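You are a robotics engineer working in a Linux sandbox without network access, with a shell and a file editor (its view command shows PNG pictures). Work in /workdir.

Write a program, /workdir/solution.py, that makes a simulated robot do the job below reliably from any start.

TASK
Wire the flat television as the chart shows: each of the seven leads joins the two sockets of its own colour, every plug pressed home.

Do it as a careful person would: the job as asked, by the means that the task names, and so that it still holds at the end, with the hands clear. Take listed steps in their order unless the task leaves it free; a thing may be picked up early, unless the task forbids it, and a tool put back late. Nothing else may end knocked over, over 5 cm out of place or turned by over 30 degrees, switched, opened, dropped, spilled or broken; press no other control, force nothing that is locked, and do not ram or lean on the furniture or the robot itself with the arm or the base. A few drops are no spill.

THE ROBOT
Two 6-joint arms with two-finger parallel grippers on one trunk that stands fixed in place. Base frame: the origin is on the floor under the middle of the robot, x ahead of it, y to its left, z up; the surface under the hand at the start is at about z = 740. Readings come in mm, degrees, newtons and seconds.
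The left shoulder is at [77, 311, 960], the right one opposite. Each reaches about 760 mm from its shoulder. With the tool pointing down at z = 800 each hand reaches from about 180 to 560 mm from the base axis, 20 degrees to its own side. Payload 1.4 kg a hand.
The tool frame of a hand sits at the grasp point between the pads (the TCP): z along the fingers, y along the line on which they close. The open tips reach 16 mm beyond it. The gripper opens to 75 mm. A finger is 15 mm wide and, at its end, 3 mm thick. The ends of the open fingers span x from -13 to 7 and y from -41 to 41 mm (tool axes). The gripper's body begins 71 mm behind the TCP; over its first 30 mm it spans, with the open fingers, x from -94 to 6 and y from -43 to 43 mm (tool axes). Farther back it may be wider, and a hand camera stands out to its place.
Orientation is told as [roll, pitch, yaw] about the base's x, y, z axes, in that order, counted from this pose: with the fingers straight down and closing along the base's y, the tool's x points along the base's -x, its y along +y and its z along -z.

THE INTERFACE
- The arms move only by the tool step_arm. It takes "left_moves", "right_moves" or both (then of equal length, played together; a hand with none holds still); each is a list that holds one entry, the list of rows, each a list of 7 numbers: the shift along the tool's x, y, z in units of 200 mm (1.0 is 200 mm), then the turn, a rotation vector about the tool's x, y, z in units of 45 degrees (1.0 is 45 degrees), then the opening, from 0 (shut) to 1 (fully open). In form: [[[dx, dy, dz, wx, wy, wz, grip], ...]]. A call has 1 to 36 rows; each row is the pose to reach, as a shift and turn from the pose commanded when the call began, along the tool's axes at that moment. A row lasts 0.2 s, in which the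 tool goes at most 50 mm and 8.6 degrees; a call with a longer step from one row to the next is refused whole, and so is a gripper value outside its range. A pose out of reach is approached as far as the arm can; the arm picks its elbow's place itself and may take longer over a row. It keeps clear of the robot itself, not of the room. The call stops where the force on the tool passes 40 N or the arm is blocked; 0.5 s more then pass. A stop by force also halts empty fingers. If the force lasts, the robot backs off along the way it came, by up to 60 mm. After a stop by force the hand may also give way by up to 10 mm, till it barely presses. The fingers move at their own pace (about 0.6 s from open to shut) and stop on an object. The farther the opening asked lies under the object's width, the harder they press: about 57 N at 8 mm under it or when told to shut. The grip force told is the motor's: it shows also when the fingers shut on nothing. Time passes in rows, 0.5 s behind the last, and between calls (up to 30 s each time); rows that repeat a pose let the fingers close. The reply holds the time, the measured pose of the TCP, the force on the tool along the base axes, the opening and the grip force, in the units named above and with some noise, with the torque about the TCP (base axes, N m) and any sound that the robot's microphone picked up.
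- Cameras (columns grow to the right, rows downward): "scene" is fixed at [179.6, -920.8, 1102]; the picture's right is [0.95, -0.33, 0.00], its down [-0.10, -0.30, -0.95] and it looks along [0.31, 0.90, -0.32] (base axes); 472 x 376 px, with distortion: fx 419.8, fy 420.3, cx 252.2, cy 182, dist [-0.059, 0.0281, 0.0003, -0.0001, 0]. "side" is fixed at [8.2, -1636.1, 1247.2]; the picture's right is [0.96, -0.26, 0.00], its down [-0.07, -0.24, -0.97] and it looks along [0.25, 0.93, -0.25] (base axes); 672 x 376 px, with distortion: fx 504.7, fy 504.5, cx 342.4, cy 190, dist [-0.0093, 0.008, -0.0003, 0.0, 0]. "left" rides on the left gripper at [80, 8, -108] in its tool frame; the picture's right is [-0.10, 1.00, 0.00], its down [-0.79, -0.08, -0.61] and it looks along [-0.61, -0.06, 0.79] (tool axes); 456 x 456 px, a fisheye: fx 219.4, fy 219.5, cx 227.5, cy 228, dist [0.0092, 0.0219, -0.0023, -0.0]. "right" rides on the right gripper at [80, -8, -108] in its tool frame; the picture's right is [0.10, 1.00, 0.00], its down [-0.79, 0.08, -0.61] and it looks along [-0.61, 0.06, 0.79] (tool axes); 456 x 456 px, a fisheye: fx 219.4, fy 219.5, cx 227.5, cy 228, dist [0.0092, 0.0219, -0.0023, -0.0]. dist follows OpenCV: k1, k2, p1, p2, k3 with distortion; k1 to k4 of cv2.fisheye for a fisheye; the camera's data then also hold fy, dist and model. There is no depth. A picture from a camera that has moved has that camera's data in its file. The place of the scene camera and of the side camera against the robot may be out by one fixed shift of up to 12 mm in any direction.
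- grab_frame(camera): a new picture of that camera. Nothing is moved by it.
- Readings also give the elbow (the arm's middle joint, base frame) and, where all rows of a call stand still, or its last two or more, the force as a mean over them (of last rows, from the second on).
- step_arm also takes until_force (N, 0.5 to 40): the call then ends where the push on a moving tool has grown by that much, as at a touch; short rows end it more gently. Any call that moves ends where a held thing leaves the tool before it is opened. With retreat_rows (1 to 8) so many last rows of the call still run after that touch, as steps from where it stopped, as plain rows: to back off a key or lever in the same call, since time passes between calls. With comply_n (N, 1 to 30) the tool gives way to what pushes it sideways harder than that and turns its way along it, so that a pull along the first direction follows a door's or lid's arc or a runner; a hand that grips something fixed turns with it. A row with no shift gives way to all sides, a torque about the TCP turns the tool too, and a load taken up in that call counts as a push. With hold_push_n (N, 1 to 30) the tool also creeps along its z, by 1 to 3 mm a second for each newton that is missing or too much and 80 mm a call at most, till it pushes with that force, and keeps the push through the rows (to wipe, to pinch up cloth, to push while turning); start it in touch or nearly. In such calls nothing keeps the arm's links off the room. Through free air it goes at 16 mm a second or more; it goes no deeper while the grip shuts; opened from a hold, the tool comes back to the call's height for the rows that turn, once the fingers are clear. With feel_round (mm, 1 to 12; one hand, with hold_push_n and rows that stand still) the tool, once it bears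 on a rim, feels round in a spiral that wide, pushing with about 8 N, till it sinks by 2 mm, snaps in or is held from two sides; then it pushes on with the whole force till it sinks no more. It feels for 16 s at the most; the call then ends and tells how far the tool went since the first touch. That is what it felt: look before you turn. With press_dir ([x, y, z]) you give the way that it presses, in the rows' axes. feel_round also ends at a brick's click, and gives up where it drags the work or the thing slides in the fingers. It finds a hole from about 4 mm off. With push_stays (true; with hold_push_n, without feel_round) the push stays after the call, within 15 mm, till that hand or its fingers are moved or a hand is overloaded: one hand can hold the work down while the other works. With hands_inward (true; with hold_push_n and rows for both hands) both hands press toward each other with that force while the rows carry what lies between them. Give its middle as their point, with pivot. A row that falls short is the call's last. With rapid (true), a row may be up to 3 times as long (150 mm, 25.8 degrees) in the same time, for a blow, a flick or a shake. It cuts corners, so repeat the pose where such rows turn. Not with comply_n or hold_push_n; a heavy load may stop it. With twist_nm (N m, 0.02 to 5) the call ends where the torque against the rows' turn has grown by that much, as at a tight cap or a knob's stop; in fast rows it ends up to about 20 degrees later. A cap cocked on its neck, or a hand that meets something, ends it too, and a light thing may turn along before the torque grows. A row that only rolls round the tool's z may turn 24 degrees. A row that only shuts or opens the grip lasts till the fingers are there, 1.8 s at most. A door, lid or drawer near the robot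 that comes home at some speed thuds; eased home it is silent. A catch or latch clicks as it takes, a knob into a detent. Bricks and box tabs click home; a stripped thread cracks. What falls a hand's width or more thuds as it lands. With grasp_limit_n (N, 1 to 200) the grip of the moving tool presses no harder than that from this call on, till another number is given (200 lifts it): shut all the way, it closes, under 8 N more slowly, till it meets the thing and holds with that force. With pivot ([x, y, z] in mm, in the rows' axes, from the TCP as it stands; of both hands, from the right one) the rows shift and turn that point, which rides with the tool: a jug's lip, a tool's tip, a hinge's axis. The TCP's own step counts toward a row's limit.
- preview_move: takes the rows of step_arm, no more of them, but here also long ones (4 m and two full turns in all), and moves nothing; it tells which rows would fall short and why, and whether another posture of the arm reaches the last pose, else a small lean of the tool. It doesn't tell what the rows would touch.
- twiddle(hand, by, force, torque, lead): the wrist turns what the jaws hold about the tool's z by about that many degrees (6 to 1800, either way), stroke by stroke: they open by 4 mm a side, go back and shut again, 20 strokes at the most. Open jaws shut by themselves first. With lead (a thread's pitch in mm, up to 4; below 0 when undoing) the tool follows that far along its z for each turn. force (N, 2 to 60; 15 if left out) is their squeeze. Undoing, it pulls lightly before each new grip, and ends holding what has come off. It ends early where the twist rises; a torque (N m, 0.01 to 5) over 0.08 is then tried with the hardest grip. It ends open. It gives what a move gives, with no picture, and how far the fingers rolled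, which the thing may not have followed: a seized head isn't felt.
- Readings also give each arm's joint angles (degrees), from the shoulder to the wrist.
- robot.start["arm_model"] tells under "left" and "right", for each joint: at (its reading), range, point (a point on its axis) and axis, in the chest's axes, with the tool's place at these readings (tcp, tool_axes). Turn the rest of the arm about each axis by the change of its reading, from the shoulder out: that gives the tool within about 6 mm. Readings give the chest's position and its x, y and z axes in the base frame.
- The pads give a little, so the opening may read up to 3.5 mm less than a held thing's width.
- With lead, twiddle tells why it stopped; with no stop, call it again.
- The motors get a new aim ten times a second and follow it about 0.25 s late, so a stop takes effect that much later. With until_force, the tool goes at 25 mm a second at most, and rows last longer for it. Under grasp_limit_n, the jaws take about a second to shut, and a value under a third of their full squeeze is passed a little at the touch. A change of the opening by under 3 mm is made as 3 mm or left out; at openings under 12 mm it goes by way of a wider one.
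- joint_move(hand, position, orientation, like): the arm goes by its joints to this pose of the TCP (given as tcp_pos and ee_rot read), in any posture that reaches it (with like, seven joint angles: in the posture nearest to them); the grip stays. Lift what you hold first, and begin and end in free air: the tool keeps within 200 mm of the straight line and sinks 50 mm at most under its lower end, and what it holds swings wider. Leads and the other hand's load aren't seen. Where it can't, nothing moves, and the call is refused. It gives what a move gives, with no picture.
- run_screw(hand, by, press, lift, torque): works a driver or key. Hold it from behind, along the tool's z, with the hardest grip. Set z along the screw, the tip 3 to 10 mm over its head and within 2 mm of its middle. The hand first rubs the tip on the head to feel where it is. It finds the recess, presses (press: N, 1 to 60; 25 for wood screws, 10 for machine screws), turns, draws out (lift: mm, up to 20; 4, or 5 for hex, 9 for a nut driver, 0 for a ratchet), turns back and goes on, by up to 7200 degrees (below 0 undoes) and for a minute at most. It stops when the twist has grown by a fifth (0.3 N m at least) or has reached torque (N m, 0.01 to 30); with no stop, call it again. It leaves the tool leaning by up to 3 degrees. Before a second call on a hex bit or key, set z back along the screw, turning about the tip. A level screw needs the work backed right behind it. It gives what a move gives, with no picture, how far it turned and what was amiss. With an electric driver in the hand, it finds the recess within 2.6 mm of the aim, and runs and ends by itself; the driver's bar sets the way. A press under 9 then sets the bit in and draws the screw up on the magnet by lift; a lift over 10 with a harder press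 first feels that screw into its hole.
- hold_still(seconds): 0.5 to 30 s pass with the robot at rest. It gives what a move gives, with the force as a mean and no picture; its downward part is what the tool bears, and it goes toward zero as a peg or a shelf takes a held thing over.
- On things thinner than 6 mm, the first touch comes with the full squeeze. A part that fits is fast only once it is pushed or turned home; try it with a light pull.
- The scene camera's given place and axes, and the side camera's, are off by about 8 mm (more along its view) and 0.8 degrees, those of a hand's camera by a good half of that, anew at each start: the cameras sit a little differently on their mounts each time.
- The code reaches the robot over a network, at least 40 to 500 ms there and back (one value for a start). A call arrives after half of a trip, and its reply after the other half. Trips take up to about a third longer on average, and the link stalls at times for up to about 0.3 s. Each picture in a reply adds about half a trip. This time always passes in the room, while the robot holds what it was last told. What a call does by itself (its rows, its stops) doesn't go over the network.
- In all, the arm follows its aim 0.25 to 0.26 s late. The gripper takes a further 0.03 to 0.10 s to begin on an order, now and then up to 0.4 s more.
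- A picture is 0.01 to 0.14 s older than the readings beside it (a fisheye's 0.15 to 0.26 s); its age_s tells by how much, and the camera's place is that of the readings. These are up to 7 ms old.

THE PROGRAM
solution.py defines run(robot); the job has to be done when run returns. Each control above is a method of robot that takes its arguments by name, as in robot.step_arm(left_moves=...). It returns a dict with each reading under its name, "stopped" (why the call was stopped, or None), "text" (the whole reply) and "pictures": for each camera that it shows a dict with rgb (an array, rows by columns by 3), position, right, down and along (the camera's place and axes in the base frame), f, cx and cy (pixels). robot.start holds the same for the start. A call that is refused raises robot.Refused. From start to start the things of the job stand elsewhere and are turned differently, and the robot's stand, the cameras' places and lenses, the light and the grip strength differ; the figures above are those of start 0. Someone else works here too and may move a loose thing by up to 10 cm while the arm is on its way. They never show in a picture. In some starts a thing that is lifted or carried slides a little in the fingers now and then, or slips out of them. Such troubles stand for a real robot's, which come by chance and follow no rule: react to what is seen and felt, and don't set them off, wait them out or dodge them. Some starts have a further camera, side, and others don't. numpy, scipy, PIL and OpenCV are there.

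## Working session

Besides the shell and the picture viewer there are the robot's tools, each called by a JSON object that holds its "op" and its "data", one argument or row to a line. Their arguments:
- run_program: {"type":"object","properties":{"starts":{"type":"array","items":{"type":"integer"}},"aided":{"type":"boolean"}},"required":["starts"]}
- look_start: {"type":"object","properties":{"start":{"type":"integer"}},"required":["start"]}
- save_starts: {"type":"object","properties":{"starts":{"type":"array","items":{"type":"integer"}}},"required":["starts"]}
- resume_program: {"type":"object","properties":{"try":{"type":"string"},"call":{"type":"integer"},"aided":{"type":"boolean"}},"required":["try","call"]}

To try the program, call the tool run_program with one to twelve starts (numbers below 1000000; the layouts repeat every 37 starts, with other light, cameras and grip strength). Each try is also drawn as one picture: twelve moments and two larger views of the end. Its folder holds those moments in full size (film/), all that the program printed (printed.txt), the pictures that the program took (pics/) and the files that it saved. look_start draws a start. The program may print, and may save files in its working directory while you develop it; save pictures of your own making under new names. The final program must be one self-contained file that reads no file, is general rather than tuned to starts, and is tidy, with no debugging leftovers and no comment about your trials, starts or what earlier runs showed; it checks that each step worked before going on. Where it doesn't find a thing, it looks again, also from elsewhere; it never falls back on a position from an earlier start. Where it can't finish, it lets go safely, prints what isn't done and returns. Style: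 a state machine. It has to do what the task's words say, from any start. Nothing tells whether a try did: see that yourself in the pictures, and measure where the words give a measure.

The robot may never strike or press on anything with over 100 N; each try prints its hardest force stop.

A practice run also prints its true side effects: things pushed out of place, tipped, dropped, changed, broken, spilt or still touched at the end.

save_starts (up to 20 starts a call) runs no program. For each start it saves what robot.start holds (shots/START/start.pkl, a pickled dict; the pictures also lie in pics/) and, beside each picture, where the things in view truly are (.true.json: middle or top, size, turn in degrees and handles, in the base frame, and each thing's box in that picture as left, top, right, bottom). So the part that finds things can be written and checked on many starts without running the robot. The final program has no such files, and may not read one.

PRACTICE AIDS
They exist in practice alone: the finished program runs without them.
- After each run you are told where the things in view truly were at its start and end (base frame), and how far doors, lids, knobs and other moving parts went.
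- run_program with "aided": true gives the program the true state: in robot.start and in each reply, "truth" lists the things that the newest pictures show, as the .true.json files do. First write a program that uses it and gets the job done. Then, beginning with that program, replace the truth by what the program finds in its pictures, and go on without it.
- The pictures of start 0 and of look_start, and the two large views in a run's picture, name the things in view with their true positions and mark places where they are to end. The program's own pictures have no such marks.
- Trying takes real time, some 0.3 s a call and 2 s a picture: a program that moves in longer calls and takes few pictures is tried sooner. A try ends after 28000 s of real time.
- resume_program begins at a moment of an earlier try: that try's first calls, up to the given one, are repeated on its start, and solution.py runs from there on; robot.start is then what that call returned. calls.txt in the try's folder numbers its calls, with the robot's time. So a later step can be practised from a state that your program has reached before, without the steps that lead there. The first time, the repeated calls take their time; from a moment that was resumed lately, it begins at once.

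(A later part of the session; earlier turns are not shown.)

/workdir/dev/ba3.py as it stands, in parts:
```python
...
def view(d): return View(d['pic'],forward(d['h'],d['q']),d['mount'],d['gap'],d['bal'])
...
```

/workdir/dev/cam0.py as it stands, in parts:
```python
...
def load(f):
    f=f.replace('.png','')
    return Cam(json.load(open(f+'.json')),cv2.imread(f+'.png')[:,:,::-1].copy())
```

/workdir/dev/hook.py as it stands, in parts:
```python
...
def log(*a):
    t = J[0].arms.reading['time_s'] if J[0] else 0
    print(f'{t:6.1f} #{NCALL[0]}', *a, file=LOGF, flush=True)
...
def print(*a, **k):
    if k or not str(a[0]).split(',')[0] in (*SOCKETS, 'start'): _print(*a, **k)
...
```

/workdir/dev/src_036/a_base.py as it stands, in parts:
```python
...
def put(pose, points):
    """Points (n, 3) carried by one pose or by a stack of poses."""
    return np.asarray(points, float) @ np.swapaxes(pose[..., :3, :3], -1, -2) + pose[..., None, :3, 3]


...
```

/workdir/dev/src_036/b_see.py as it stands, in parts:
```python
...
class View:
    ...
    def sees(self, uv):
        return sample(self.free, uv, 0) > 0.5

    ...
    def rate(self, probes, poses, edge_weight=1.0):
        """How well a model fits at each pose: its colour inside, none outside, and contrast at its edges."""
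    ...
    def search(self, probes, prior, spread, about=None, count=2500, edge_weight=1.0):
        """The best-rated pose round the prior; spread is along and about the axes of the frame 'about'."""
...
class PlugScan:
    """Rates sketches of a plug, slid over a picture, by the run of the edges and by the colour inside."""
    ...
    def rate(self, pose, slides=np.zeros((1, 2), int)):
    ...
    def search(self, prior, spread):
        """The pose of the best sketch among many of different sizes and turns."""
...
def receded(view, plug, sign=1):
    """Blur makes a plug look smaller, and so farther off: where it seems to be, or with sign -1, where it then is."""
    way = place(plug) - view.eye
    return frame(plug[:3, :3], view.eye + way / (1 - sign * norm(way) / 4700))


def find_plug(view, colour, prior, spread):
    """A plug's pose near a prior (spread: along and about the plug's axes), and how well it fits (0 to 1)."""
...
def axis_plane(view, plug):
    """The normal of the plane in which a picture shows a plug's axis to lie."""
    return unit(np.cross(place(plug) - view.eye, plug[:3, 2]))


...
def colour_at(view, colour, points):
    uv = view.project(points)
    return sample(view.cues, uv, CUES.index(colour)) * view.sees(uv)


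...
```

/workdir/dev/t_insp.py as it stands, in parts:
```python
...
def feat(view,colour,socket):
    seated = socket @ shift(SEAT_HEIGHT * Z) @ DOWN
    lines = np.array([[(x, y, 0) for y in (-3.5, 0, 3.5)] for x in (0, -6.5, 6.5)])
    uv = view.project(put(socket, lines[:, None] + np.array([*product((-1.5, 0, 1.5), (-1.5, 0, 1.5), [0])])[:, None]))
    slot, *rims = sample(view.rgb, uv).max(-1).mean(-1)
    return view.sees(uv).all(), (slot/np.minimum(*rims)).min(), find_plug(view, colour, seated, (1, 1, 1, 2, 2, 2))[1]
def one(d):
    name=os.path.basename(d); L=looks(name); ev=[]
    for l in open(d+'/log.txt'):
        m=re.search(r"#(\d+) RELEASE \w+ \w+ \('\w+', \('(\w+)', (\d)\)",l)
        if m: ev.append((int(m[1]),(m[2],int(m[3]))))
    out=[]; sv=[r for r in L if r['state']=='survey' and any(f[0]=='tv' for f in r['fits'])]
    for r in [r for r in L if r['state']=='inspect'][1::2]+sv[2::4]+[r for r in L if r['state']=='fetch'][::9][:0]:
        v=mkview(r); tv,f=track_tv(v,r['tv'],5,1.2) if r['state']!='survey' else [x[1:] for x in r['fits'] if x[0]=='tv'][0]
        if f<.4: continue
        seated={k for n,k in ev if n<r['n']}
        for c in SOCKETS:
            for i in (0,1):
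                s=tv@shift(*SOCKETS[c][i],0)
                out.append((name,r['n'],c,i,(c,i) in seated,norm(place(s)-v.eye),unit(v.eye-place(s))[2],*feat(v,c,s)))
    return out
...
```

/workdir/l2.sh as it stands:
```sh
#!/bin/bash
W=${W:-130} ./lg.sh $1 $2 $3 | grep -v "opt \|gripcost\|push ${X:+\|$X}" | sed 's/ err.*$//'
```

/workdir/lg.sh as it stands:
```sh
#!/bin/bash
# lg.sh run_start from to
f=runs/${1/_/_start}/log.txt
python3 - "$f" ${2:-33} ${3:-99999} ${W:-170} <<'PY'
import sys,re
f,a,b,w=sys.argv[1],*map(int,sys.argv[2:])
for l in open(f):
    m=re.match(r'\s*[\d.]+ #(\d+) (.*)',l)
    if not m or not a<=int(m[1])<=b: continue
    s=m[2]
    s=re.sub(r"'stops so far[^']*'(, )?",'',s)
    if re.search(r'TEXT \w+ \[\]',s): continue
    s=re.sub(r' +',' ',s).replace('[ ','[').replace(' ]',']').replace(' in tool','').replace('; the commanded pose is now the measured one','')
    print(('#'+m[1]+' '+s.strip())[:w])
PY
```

```bash
cd /workdir/dev && python - <<'E'
import pickle,numpy as np
np.set_printoptions(precision=2,suppress=True,linewidth=150)
R=pickle.load(open('/tmp/insp.pkl','rb'))
print(len(R), R[0], R[-1])
for c in ('green','white','red','blue','yellow','orange','brown'):
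  for s in (True,False):
    A=np.array([r[8:] for r in R if r[2]==c and r[4]==s and r[7] and r[5]<400])
    if len(A): print(c,s,len(A),'ratio',np.percentile(A[:,0],[0,3,10,50,90,97,100]),'fit',np.percentile(A[:,1],[0,3,10,50,90,97,100]))
E
```

```text
1554 ('035_start0', 810, 'yellow', 0, False, np.float64(328.5919590075475), np.float64(0.7341937223896328), np.False_, np.float64(0.34133875460203883), 0.0) ('036_start83', 20, 'brown', 1, False, np.float64(373.78103839195427), np.float64(0.6344832593798827), np.True_, np.float64(0.4140567723678754), 0.4393939393939394)
green False 151 ratio [0.2  0.23 0.27 0.83 1.06 1.12 1.4 ] fit [0.23 0.3  0.34 0.62 0.83 0.91 0.95]
white False 214 ratio [0.08 0.12 0.15 0.84 1.09 1.25 1.38] fit [0.29 0.37 0.45 0.66 0.83 0.9  1.  ]
red False 206 ratio [0.19 0.21 0.25 0.68 1.09 1.13 1.32] fit [0.3  0.34 0.41 0.64 0.77 0.81 0.93]
blue False 178 ratio [0.21 0.23 0.25 0.51 1.05 1.11 1.58] fit [0.2  0.23 0.3  0.63 0.83 0.87 0.94]
yellow False 98 ratio [0.18 0.18 0.2  0.92 1.12 1.22 1.5 ] fit [0.26 0.33 0.4  0.68 0.84 0.92 0.95]
orange False 175 ratio [0.2  0.22 0.24 0.57 1.05 1.13 1.24] fit [0.14 0.25 0.35 0.61 0.77 0.82 0.87]
brown False 166 ratio [0.25 0.26 0.29 0.5  1.04 1.13 1.22] fit [0.17 0.21 0.28 0.44 0.74 0.82 0.88]
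```

```bash
cd /workdir/dev && cat > /tmp/a.py <<'E'
import pickle,numpy as np,re
np.set_printoptions(precision=2,suppress=True,linewidth=150)
R=pickle.load(open('/tmp/insp.pkl','rb')); EV={}
def seated(r):
    if r[0] not in EV:
        EV[r[0]]=[(int(m[1]),(m[2],int(m[3]))) for l in open(f'/workdir/runs/{r[0]}/log.txt') for m in [re.search(r"#(\d+) RELEASE \w+ \w+ +\('\w+', \('(\w+)', (\d)\)",l)] if m]
    if r[0]=='036_start45' and r[2:4]==('red',0): return False
    return any(n<r[1] and k==r[2:4] for n,k in EV[r[0]])
R=[r[:4]+(seated(r),)+r[5:] for r in R]; pickle.dump(R,open('/tmp/insp2.pkl','wb'))
for c in ('green','white','red','blue','yellow','orange','brown'):
  for s in (True,False):
    A=np.array([r[8:] for r in R if r[2]==c and r[4]==s and r[7] and r[5]<400])
    if len(A): print(c,s,len(A),'ratio',np.percentile(A[:,0],[0,3,10,50,90,97,100]),'fit',np.percentile(A[:,1],[0,3,10,50,90,97,100]))
print([(r[0],r[1],r[2],r[3],round(r[5]),round(r[8],2),round(r[9],2)) for r in R if r[4] and r[7] and r[8]<.62])
print([(r[0],r[1],r[2],r[3],round(r[5]),round(r[8],2),round(r[9],2)) for r in R if not r[4] and r[7] and r[8]>.55])
E
python /tmp/a.py
```

```text
green True 104 ratio [0.63 0.72 0.77 0.91 1.08 1.14 1.4 ] fit [0.32 0.41 0.48 0.73 0.87 0.92 0.95]
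green False 47 ratio [0.2  0.21 0.23 0.31 0.47 0.65 0.73] fit [0.23 0.27 0.3  0.38 0.52 0.56 0.67]
white True 113 ratio [0.72 0.76 0.81 0.94 1.16 1.27 1.38] fit [0.38 0.46 0.54 0.7  0.88 0.9  0.97]
white False 101 ratio [0.08 0.1  0.13 0.21 0.81 0.95 1.1 ] fit [0.29 0.33 0.41 0.57 0.76 0.78 1.  ]
red True 105 ratio [0.55 0.68 0.84 0.98 1.12 1.14 1.32] fit [0.35 0.44 0.51 0.7  0.79 0.84 0.93]
red False 101 ratio [0.19 0.2  0.22 0.29 0.39 0.44 0.92] fit [0.3  0.31 0.39 0.59 0.69 0.74 0.83]
blue True 82 ratio [0.66 0.74 0.87 0.98 1.09 1.13 1.58] fit [0.33 0.42 0.52 0.76 0.84 0.88 0.94]
blue False 96 ratio [0.21 0.22 0.24 0.3  0.45 0.56 0.58] fit [0.2  0.21 0.25 0.54 0.7  0.75 0.88]
yellow True 69 ratio [0.66 0.77 0.85 0.98 1.16 1.25 1.5 ] fit [0.4  0.49 0.54 0.73 0.87 0.92 0.95]
yellow False 29 ratio [0.18 0.18 0.18 0.22 0.28 0.31 0.34] fit [0.26 0.29 0.33 0.46 0.53 0.59 0.67]
orange True 82 ratio [0.86 0.89 0.93 0.99 1.11 1.14 1.24] fit [0.44 0.5  0.55 0.7  0.81 0.83 0.87]
orange False 93 ratio [0.2  0.22 0.23 0.32 0.53 0.6  0.61] fit [0.14 0.2  0.31 0.49 0.64 0.69 0.75]
brown True 71 ratio [0.71 0.77 0.84 0.98 1.12 1.2  1.22] fit [0.33 0.35 0.47 0.66 0.8  0.84 0.88]
brown False 95 ratio [0.25 0.26 0.27 0.38 0.51 0.56 0.63] fit [0.17 0.2  0.25 0.36 0.51 0.62 0.74]
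[('035_start41', 894, 'red', 0, 287, np.float64(0.59), 0.71), ('035_start47', 756, 'red', 0, 285, np.float64(0.55), 0.66)]
[('035_start0', 12, 'white', 1, 259, np.float64(0.95), 0.4), ('035_start16', 12, 'white', 1, 276, np.float64(0.76), 0.59), ('035_start3', 12, 'white', 1, 273, np.float64(0.68), 0.67), ('035_start38', 12, 'white', 1, 288, np.float64(0.85), 0.43), ('035_start38', 20, 'green', 1, 255, np.float64(0.73), 0.34), ('035_start39', 12, 'white', 1, 265, np.float64(0.81), 0.49), ('035_start39', 20, 'green', 0, 264, np.float64(0.63), 0.47), ('035_start41', 12, 'white', 1, 266, np.float64(1.05), 0.35), ('035_start43', 12, 'white', 1, 284, np.float64(0.82), 0.56), ('035_start44', 12, 'white', 1, 280, np.float64(1.06), 0.53), ('035_start46', 12, 'white', 1, 267, np.float64(0.76), 0.49), ('035_start47', 12, 'white', 1, 270, np.float64(0.67), 0.47), ('035_start49', 12, 'white', 1, 277, np.float64(0.59), 0.52), ('035_start50', 12, 'white', 1, 278, np.float64(0.83), 0.51), ('035_start50', 20, 'blue', 1, 351, np.float64(0.58), 0.44), ('035_start50', 20, 'orange', 0, 408, np.float64(0.59), 0.36), ('035_start50', 20, 'orange', 1, 379, np.float64(0.61), 0.64), ('036_start37', 12, 'white', 1, 266, np.float64(1.1), 0.49), ('036_start40', 12, 'white', 1, 277, np.float64(0.72), 0.64), ('036_start40', 20, 'orange', 0, 385, np.float64(0.55), 0.33), ('036_start40', 20, 'orange', 1, 355, np.float64(0.56), 0.56), ('036_start40', 20, 'brown', 0, 356, np.float64(0.58), 0.29), ('036_start40', 20, 'brown', 1, 368, np.float64(0.56), 0.33), ('036_start42', 12, 'white', 1, 282, np.float64(0.91), 0.33), ('036_start45', 869, 'red', 0, 305, np.float64(0.92), 0.31), ('036_start45', 869, 'brown', 0, 306, np.float64(0.63), 0.28), ('036_start45', 993, 'red', 0, 309, np.float64(0.68), 0.49), ('036_start45',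 12, 'blue', 1, 320, np.float64(0.57), 0.5), ('036_start51', 1031, 'white', 1, 259, np.float64(0.85), 0.59), ('036_start51', 1053, 'white', 1, 262, np.float64(0.61), 0.66), ('036_start51', 12, 'white', 1, 284, np.float64(0.71), 0.67), ('036_start52', 20, 'blue', 1, 342, np.float64(0.57), 0.48), ('036_start52', 20, 'orange', 0, 400, np.float64(0.6), 0.35), ('036_start52', 20, 'orange', 1, 369, np.float64(0.61), 0.56), ('036_start52', 20, 'brown', 0, 369, np.float64(0.57), 0.3), ('036_start52', 20, 'brown', 1, 379, np.float64(0.55), 0.42), ('036_start53', 20, 'blue', 1, 346, np.float64(0.55), 0.53), ('036_start53', 20, 'orange', 0, 399, np.float64(0.57), 0.38), ('036_start53', 20, 'orange', 1, 371, np.float64(0.61), 0.56), ('036_start54', 12, 'white', 1, 273, np.float64(0.7), 0.33), ('036_start54', 20, 'green', 1, 265, np.float64(0.66), 0.45), ('036_start54', 20, 'orange', 0, 392, np.float64(0.59), 0.5), ('036_start54', 20, 'orange', 1, 363, np.float64(0.59), 0.55), ('036_start54', 20, 'brown', 0, 364, np.float64(0.55), 0.28), ('036_start54', 20, 'brown', 1, 375, np.float64(0.56), 0.38), ('036_start55', 12, 'white', 1, 275, np.float64(0.79), 0.41), ('036_start56', 12, 'white', 1, 288, np.float64(0.63), 0.64), ('036_start83', 12, 'white', 1, 267, np.float64(0.86), 0.29)]
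```

```bash
cd /workdir && X="plug [lr]\|tip " ./l2.sh 036_51 1002 1056 | cut -c1-200 | head -24; grep -l "pop" runs/0[23]*/log.txt | while read f; do python - $f <<'E'
import sys,re
st=''
for l in open(sys.argv[1]):
    m=re.search(r'#\d+ ([A-Z_]{4,}) ',l)
    if m and m[1] not in('TEXT','WALL'): st=m[1]
    if 'pop' in l and 'heard' in l and st!='UNPLUG': print(sys.argv[1][5:-8],st,l[7:100].strip())
E
done; R=130 S=600 N=2 RAW=1 python dev/lv.py 036_51:1031,1034,1053,1056
```

```text
#1002 rise lag [6.6 6.7]
#1002 FETCH white left ('right', ('white', 0), 90, False) {}
#1004 lead white 0.4 [532.9 117.7 744.] [763.3 165.2 744.]
#1004 lead white 0.82 [285.3 -106.5 770.5] [278.6 126.3 770.5]
#1004 pick left -0.95 [286. -123. 785.] -80 False
#1004 pick right 3.73 [286. -125. 779.] -100 False
#1007 lead white 0.69 [289. -90.2 770.5] [283.2 0.3 770.5]
#1019 SETBACK the fingers do not get round the plug
#1019 RECOVER white left {}
#1026 TEXT step_arm ['heard: pop']
#1028 rise lag [27.7 27.9]
#1028 INSPECT None left ('right', ('white', 0), 90, False) {}
#1034 FETCH white left ('right', ('white', 0), 90, False) {}
#1036 lead white 0.44 [297.4 -130. 744.] [287.1 104.9 744.]
#1036 lead white 0.79 [284.1 -104.8 770.5] [284.4 126.8 770.5]
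#1036 pick left 2.49 [287. -121. 785.] -80 False
#1036 pick right 1.91 [287. -124. 779.] -100 False
#1036 pick left 7.27 [293. 141. 785.] -80 False
#1036 pick right 7.29 [293. 141. 785.] -80 False
#1039 lead white 0.72 [287.1 -103. 770.5] [372.5 -115.2 770.5]
#1039 pick right 1.68 [273. -94. 782.] -90 False
#1047 grip right 0 gap 0.0 z [272.4 -94.4 781.1]
#1048 grip right 26.0 gap 26.1 z [272.2 -94.5 781.]
#1049 SETBACK the plug is not well between the fingers
024_start0 RECOVER #197    TEXT step_arm ['heard: pop', 'stops so far: 5, the hardest at 40 N']
024_start11 RECOVER #184    TEXT step_arm ['heard: pop', 'stops so far: 3, the hardest at 47 N']
024_start5 SEAT #218    TEXT step_arm ['heard: pop', 'stops so far: 3, the hardest at 40 N', 'stopped in row
025_start4 SEAT #154    TEXT step_arm ['heard: pop']
026_start10 TAKE_STUB #301    TEXT step_arm ['heard: pop']
026_start14 SEAT #269    TEXT step_arm ['heard: pop']
026_start2 RECOVER #260    TEXT step_arm ['heard: pop']
028_start14 RELEASE #194    TEXT step_arm ['heard: pop']
028_start3 RELEASE #173    TEXT step_arm ['heard: pop']
029_start10 SEAT #154    TEXT step_arm ['heard: pop']
029_start2 SEAT #124    TEXT step_arm ['heard: pop']
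029_start6 SEAT #85    TEXT step_arm ['heard: pop']
030_start12 TAKE_HANGING #714    TEXT step_arm ['heard: pop, thud']
030_start2 RELEASE #741    TEXT step_arm ['heard: pop']
034_start16 TAKE_OVER #905    TEXT step_arm ['heard: pop']
034_start19 RELEASE #383    TEXT step_arm ['heard: pop']
034_start3 SEAT #798    TEXT step_arm ['heard: pop, snap']
036_start45 RELEASE #812    TEXT step_arm ['heard: pop']
036_start51 RECOVER #1026    TEXT step_arm ['heard: pop']
```

View /workdir/v/a.png

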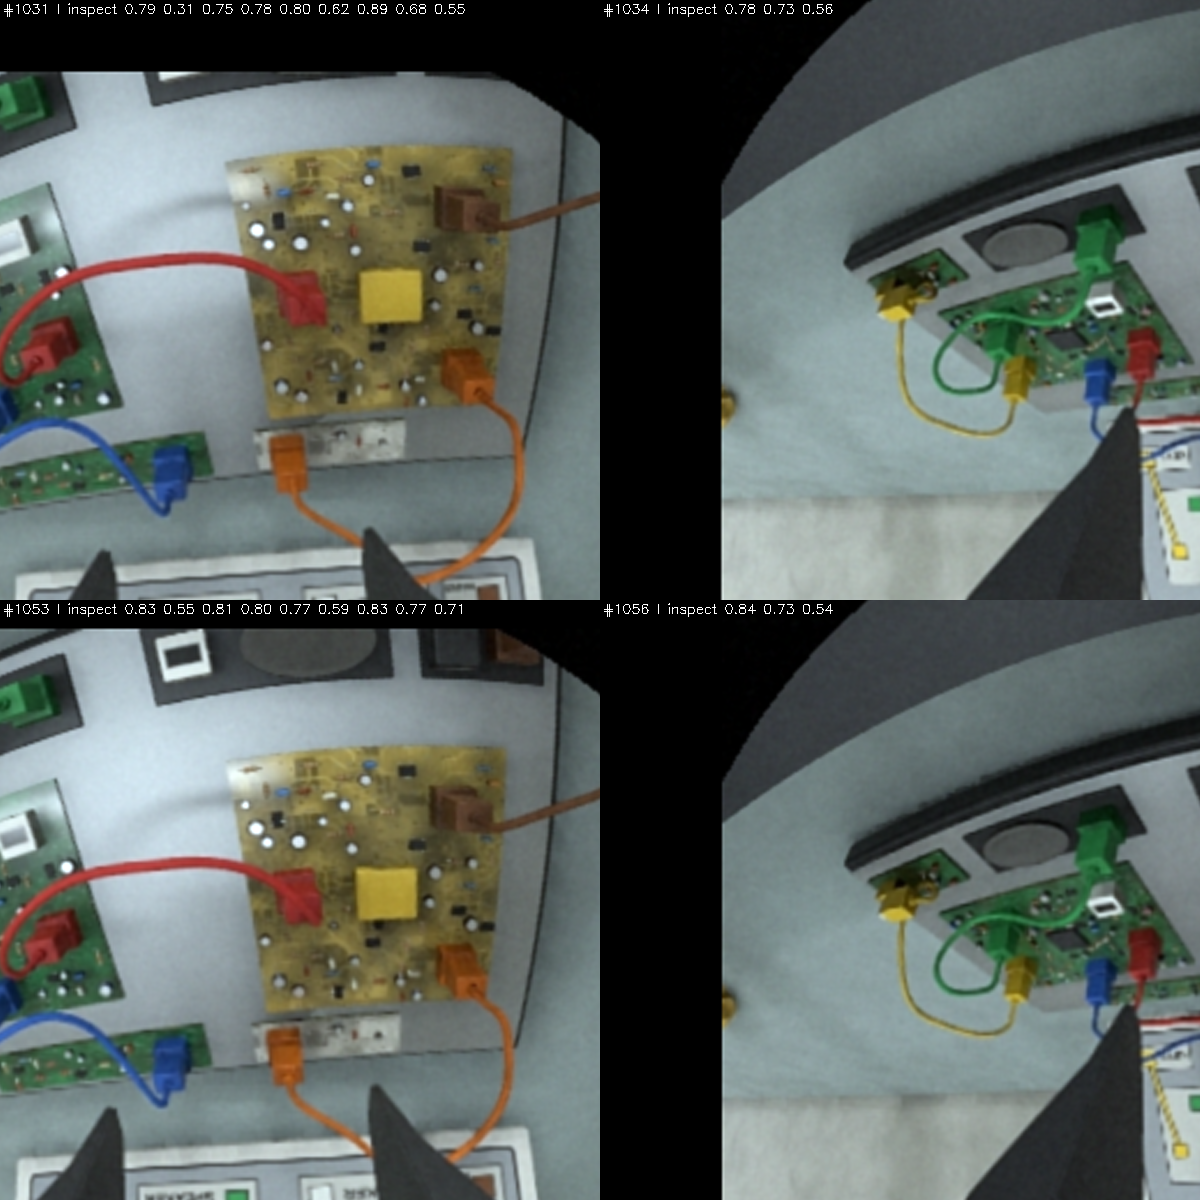

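```bash
cd /workdir && python - <<'E'
import glob,re
for f in sorted(glob.glob('runs/03[2-6]_*/log.txt')):
    T=open(f).read(); H=' '.join(re.findall(r"heard: ([^']*)'",T))
    s,p=H.count('snap'),H.count('pop'); rel=len(re.findall(r'#\d+ RELEASE',T)); 
    pr=open(f.replace('log.txt','printed.txt')).read()
    m=re.search(r'seated (\d+)',pr)
    if m and (s-p!=int(m[1]) or p): print(f[5:-8],s,p,'rel',rel,'believed',m[1],'unplug',len(re.findall(r'#\d+ UNPLUG',T)))
print(set(w.strip() for f in glob.glob('runs/03*/log.txt') for h in re.findall(r"heard: ([^']*)'",open(f).read()) for w in h.split(',')))
E
sed -n '/^def find_plug/,/^def is_plugged/p' src/b_see.py; grep -n "^PLUG\|^SEAT_HEIGHT\|^SOCKET" -A3 src/a_base.py src/b_see.py | head -60
```

```text
032_start0 13 1 rel 13 believed 12 unplug 1
034_start16 12 2 rel 12 believed 10 unplug 2
034_start19 16 2 rel 16 believed 14 unplug 1
034_start3 14 2 rel 14 believed 12 unplug 1
036_start45 14 1 rel 14 believed 14 unplug 0
036_start51 12 1 rel 12 believed 12 unplug 0
036_start54 16 2 rel 16 believed 14 unplug 2
{'snap', 'pop', 'thud'}
def find_plug(view, colour, prior, spread):
    """A plug's pose near a prior (spread: along and about the plug's axes), and how well it fits (0 to 1)."""
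    model, spread = PLUGS[colour], np.array(spread, float)
    pose = prior = receded(view, prior)
    scan = PlugScan(view, colour) if spread[:3].max() > 3 else None
    if scan:
        pose = scan.search(prior, spread)
    patch, guesses = PlugPatch(view, colour, pose), [pose]
    pose = pose @ turn(Z, roll_between(pose, prior))
    depths = (-8, 0, 8) if spread[:3].max() > 8 else (-4, 0, 4)
    for roll in np.arange(-90, 90, 18.0):
        for depth in depths if abs(roll) < 2.5 * spread[5] else ():
            start = shift(depth * unit(place(pose) - view.eye)) @ pose @ turn(Z, roll)
            guess, _ = view.fit(model.outline, start, prior @ turn(Z, roll), np.minimum(spread, 12), (4, 3, 2, 1.5))
            if all(norm(untwist(inv(other) @ guess) / np.repeat([1.5, 5], 3)) > 1 for other in guesses):
                guesses.append(guess)
    for keep, steps in ((4, 1), (2, 3), (1, 3), (1, 4)):
        ranked = []
        for guess in guesses:
            for _ in range(steps):
                guess, mismatch = patch.improve(guess, prior, spread)
            ranked.append((mismatch, guess))
        guesses = [guess for _, guess in sorted(ranked, key=lambda entry: entry[0])[:keep]]
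    found = view.fit(model.outline, guesses[0], guesses[0], np.full(6, 0.05), (1.5,))[1]
    return receded(view, guesses[0], -1), (found + scan.rate(guesses[0])[0]) / 2 if scan else found


def axis_plane(view, plug):
    """The normal of the plane in which a picture shows a plug's axis to lie."""
    return unit(np.cross(place(plug) - view.eye, plug[:3, 2]))


def is_plugged(view, colour, socket):
src/b_see.py:309:SOCKETS = {"yellow": ((-89.3, -177.6), (29.0, -154.6)), "green": ((-89.1, -21.4), (-31.1, -124.5)),
src/b_see.py-310-           "white": ((-89.0, 45.9), (-31.0, -47.4)), "blue": ((54.2, -94.6), (113.6, -4.5)),
src/b_see.py-311-           "red": ((24.2, -44.5), (24.4, 75.9)), "orange": ((69.7, 156.2), (115.7, 60.7)),
src/b_see.py-312-           "brown": ((-12.6, 151.2), (-88.8, 179.3))}
src/b_see.py:313:SOCKET_TOP = 779.5
src/b_see.py-314-BOARDS = [((13, -100, -13), (127, 152, 0), "green"), ((29, 115, -13), (135, 123, 0), "yellow"),
src/b_see.py-315-          ((116, -64, -13), (32, 148, 0), "green"), ((-88.5, -160, -13), (29, 70, 0), "green")]
src/b_see.py-316-HOUSINGS = [((*xy, -5.8), (18.7, 18.8, 11.6), colour) for colour, pair in SOCKETS.items() for xy in pair]
--
src/b_see.py:343:PLUG_TIP, PLUG_BACK, SEAT_HEIGHT = 17.0, 10.0, 10.0
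src/b_see.py:344:PLUG_BOXES = (((0, 0, 13.5), (6.1, 12.1, 7.1)), ((0, 0, 0), (12.9, 16, 20)))
src/b_see.py:345:PLUG_RODS = ((2.85, -10, -14.4), (1.6, -14.4, -24))
src/b_see.py:346:PLUGS = {colour: Boxes([(*PLUG_BOXES[0], "none"), (*PLUG_BOXES[1], colour if colour in HUES else "none")], 1.8)
src/b_see.py-347-         for colour in SOCKETS}
src/b_see.py:348:PLUG_SKETCH = Boxes([(*box, "dark") for box in (*PLUG_BOXES, ((0, 0, -18), (3, 3, 16)))], 3.5)
src/b_see.py-349-OPPONENT = unit(np.array([(1, 1, 1), (1, -1, 0), (1, 1, -2.0)]))
src/b_see.py-350-
src/b_see.py-351-
```

```bash
cd /workdir && sed -n '/^class PlugScan/,/^def find_plug/p' src/b_see.py; python - <<'E'
import pickle
R=pickle.load(open('/tmp/insp2.pkl','rb'))
for r in R:
    if r[0]=='036_start51' and r[1]>1000 and r[2]=='yellow' or r[0]=='036_start45' and r[1]>800 and r[2:4]==('red',0): print(r[:5],[round(float(x),2) for x in r[5:]])
E
```

```text
class PlugScan:
    """Rates sketches of a plug, slid over a picture, by the run of the edges and by the colour inside."""
    INSIDE, RIM = np.array([(x, y, z) for x in (-4, 4) for y in (-5, 5) for z in (-7, -2, 2, 7)], float), 150

    def __init__(self, view, colour):
        if colour in HUES:
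            tint = view.cues[..., CUES.index(colour)] - 0.7
        else:
            tint = -view.cues[..., :len(HUES)].max(-1) - ramp(view.cues[..., CUES.index("dark")], 0.7, 1)
        maps = np.moveaxis(np.dstack([view.grain, tint]) * view.free, -1, 0)
        self.view, self.maps = view, np.pad(maps, ((0, 0), (self.RIM,) * 2, (self.RIM,) * 2))

    def rate(self, pose, slides=np.zeros((1, 2), int)):
        points, tangent, _, _ = PLUG_SKETCH.outline(self.view, pose, False)
        uv = self.view.project(put(pose, np.vstack([points, self.INSIDE])))
        run = heading(self.view.project(put(pose, points + tangent)) - uv[:len(points)])
        grain = np.round(run * GRAINS / 180) % GRAINS
        u, v = np.clip(uv + 0.5, 0, np.array(self.view.rgb.shape[1::-1]) - 1).astype(int).T + self.RIM
        spots = np.ravel_multi_index((np.r_[grain, [GRAINS] * len(self.INSIDE)].astype(int), v, u), self.maps.shape)
        group = np.r_[np.abs(tangent[:, 2]), [2] * len(self.INSIDE)] == np.arange(3)[:, None]
        weights = (group / np.maximum(group.sum(1, keepdims=True), 1)).astype(np.float32)
        across, along, tint = weights @ self.maps.take(spots[:, None] + slides @ [1, self.maps.shape[2]])
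        return np.sqrt(np.maximum(across, 0.02) * np.maximum(along, 0.02)) + 0.6 * tint

    def search(self, prior, spread):
        """The pose of the best sketch among many of different sizes and turns."""
        view, width, swing = self.view, spread[:3].max(), spread[3:5].max()
        distance, way, middle = norm(place(prior) - view.eye), unit(place(prior) - view.eye), view.project(place(prior))
        scale = width * view.focal[0] / distance
        slides = np.stack(np.meshgrid(*[spaced(1.6 * scale, 2, self.RIM - 2)] * 2), -1).reshape(-1, 2)
        best = -np.inf, prior
        for roll, depth, tilt in product(spaced(spread[5], 26, 85), spaced(width, 0.09 * distance), spaced(swing, 9)):
            rot = (turn(way, tilt) @ prior @ turn(Z, roll))[:3, :3]
            score = self.rate(frame(rot, place(prior) + depth * way), slides)
            oddness = np.square([roll / spread[5], depth / width, tilt / swing]).sum()
            score -= 0.01 * (np.square(norm(slides) / scale) + oddness)
            if score.max() > best[0]:
                ray = view.ray(middle + slides[score.argmax()])
                best = score.max(), frame(rot, view.eye + (distance + depth) * ray)
        return best[1]


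def receded(view, plug, sign=1):
    """Blur makes a plug look smaller, and so farther off: where it seems to be, or with sign -1, where it then is."""
    way = place(plug) - view.eye
    return frame(plug[:3, :3], view.eye + way / (1 - sign * norm(way) / 4700))


def find_plug(view, colour, prior, spread):
('036_start45', 866, 'red', 0, False) [265.91, 0.84, 1.0, 0.39, 0.59]
('036_start45', 869, 'red', 0, False) [304.66, 0.59, 1.0, 0.92, 0.31]
('036_start45', 990, 'red', 0, False) [287.81, 0.82, 1.0, 0.39, 0.6]
('036_start45', 993, 'red', 0, False) [309.21, 0.61, 1.0, 0.68, 0.49]
('036_start45', 996, 'red', 0, False) [324.11, 0.72, 1.0, 0.43, 0.53]
('036_start51', 1031, 'yellow', 0, True) [339.95, 0.69, 0.0, 0.53, 0.0]
('036_start51', 1031, 'yellow', 1, True) [329.54, 0.71, 1.0, 0.96, 0.79]
('036_start51', 1034, 'yellow', 0, True) [359.69, 0.5, 1.0, 0.77, 0.56]
('036_start51', 1034, 'yellow', 1, True) [412.45, 0.44, 1.0, 1.1, 0.79]
('036_start51', 1053, 'yellow', 0, True) [343.06, 0.69, 0.0, 0.52, 0.0]
('036_start51', 1053, 'yellow', 1, True) [334.49, 0.7, 1.0, 0.99, 0.83]
('036_start51', 1056, 'yellow', 0, True) [358.91, 0.5, 1.0, 0.74, 0.54]
('036_start51', 1056, 'yellow', 1, True) [412.17, 0.43, 1.0, 1.11, 0.84]
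```

```bash
cd /workdir && python - <<'E'
s=open('dev/t_insp.py').read()
s=s.replace("return view.sees(uv).all(), (slot/np.minimum(*rims)).min(), find_plug(view, colour, seated, (1, 1, 1, 2, 2, 2))[1]",
"""if not view.sees(uv).all(): return False,0,0,0,0,0,0
    p,f=find_plug(view, colour, seated, (1, 1, 1, 2, 2, 2)); sc=PlugScan(view,colour)
    q,g=find_plug(view, colour, seated, (3, 3, 3, 15, 15, 15))
    P=put(seated,[(x,y,z) for x in (-4,4) for y in (-5,5) for z in (-8,-2,5)]+[(0,0,-13)]*2)
    return True, (slot/np.minimum(*rims)).min(), f, sc.rate(receded(view,p))[0], colour_at(view,colour,P).mean(), g, np.degrees(np.arcsin(abs(axis_plane(view,q)@seated[:3,2])))""")
s=s.replace("+sv[2::4]","").replace("\\w+ \\w+ \\('","\\w+ \\w+ +\\('").replace("(c,i) in seated","(c,i) in seated and (name,c,i) not in (('036_start45','red',0),('036_start51','yellow',0))")
open('dev/t_insp.py','w').write(s)
E
cd dev && python t_insp.py && python - <<'E'
import pickle,numpy as np
np.set_printoptions(precision=2,suppress=True,linewidth=190)
R=pickle.load(open('/tmp/insp.pkl','rb'))
for c in ('green','white','red','blue','yellow','orange','brown'):
    A=np.array([r[8:] for r in R if r[2]==c and r[4] and r[7] and r[5]<340])
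    print(c,len(A),*[np.percentile(A[:,j],[2,10,50,90]) for j in range(1,6)])
for r in R:
    if not r[4] and r[7]: print(r[:4],np.array(r[5:],float))
E
```

```text
green 97 [0.41 0.48 0.71 0.87] [0.17 0.38 0.58 0.66] [0.54 0.8  0.99 1.  ] [0.36 0.48 0.67 0.83] [0.02 0.51 2.14 6.06]
white 95 [0.41 0.51 0.69 0.85] [0.06 0.1  0.36 0.48] [0.32 0.4  0.66 0.9 ] [0.4  0.51 0.67 0.85] [0.2  0.43 3.17 9.81]
red 76 [0.45 0.51 0.68 0.79] [0.34 0.44 0.55 0.64] [0.79 0.87 0.94 0.98] [0.39 0.51 0.69 0.79] [0.11 0.69 2.62 6.74]
blue 64 [0.36 0.56 0.76 0.85] [0.07 0.36 0.57 0.63] [0.38 0.71 0.99 1.  ] [0.33 0.51 0.71 0.86] [0.06 0.4  2.16 6.13]
yellow 37 [0.46 0.52 0.69 0.83] [0.26 0.28 0.55 0.63] [0.85 0.92 0.99 1.  ] [0.49 0.56 0.67 0.81] [ 0.28  0.6   3.2  12.11]
orange 54 [0.49 0.53 0.69 0.79] [0.28 0.38 0.55 0.65] [0.93 0.94 0.97 0.99] [0.5  0.54 0.68 0.79] [0.18 0.68 3.75 7.72]
brown 71 [0.35 0.47 0.66 0.8 ] [0.25 0.36 0.48 0.61] [0.83 0.86 0.95 0.99] [0.43 0.46 0.6  0.8 ] [0.07 0.65 3.49 9.65]
('036_start45', 866, 'red', 0) [265.91   0.84   1.     0.39   0.59   0.13   0.24   0.53   0.76]
('036_start45', 866, 'brown', 0) [262.1    0.86   1.     0.39   0.24  -0.15   0.24   0.43   3.46]
('036_start45', 869, 'red', 0) [304.66   0.59   1.     0.92   0.31  -0.12   0.12   0.59  10.67]
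('036_start45', 869, 'brown', 0) [306.31   0.59   1.     0.63   0.28  -0.08   0.11   0.38   2.35]
('036_start45', 869, 'brown', 1) [278.44   0.65   1.     0.45   0.29  -0.18   0.07   0.09   4.27]
('036_start45', 990, 'red', 0) [287.81   0.82   1.     0.39   0.6    0.18   0.22   0.45   6.46]
('036_start45', 993, 'red', 0) [309.21   0.61   1.     0.68   0.49   0.19   0.1    0.35  18.31]
('036_start45', 996, 'red', 0) [324.11   0.72   1.     0.43   0.53   0.19   0.15   0.59   1.51]
('036_start51', 1031, 'white', 1) [259.13   0.9    1.     0.85   0.59   0.13   0.81   0.47   1.43]
('036_start51', 1034, 'yellow', 0) [359.69   0.5    1.     0.77   0.56   0.22   0.36   0.67   3.41]
('036_start51', 1034, 'white', 0) [245.36   0.73   1.     0.17   0.34   0.09   0.63   0.23   5.44]
('036_start51', 1034, 'white', 1) [315.02   0.57   1.     0.28   0.62  -0.11   0.15   0.65   5.78]
('036_start51', 1053, 'white', 1) [262.19   0.89   1.     0.61   0.66   0.05   0.66   0.42   4.76]
('036_start51', 1056, 'yellow', 0) [358.91   0.5    1.     0.74   0.54   0.22   0.35   0.68  11.61]
('036_start51', 1056, 'white', 0) [245.14   0.73   1.     0.17   0.38   0.06   0.57   0.26   3.24]
('036_start51', 1056, 'white', 1) [314.77   0.57   1.     0.28   0.66  -0.1    0.15   0.62  12.45]
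```

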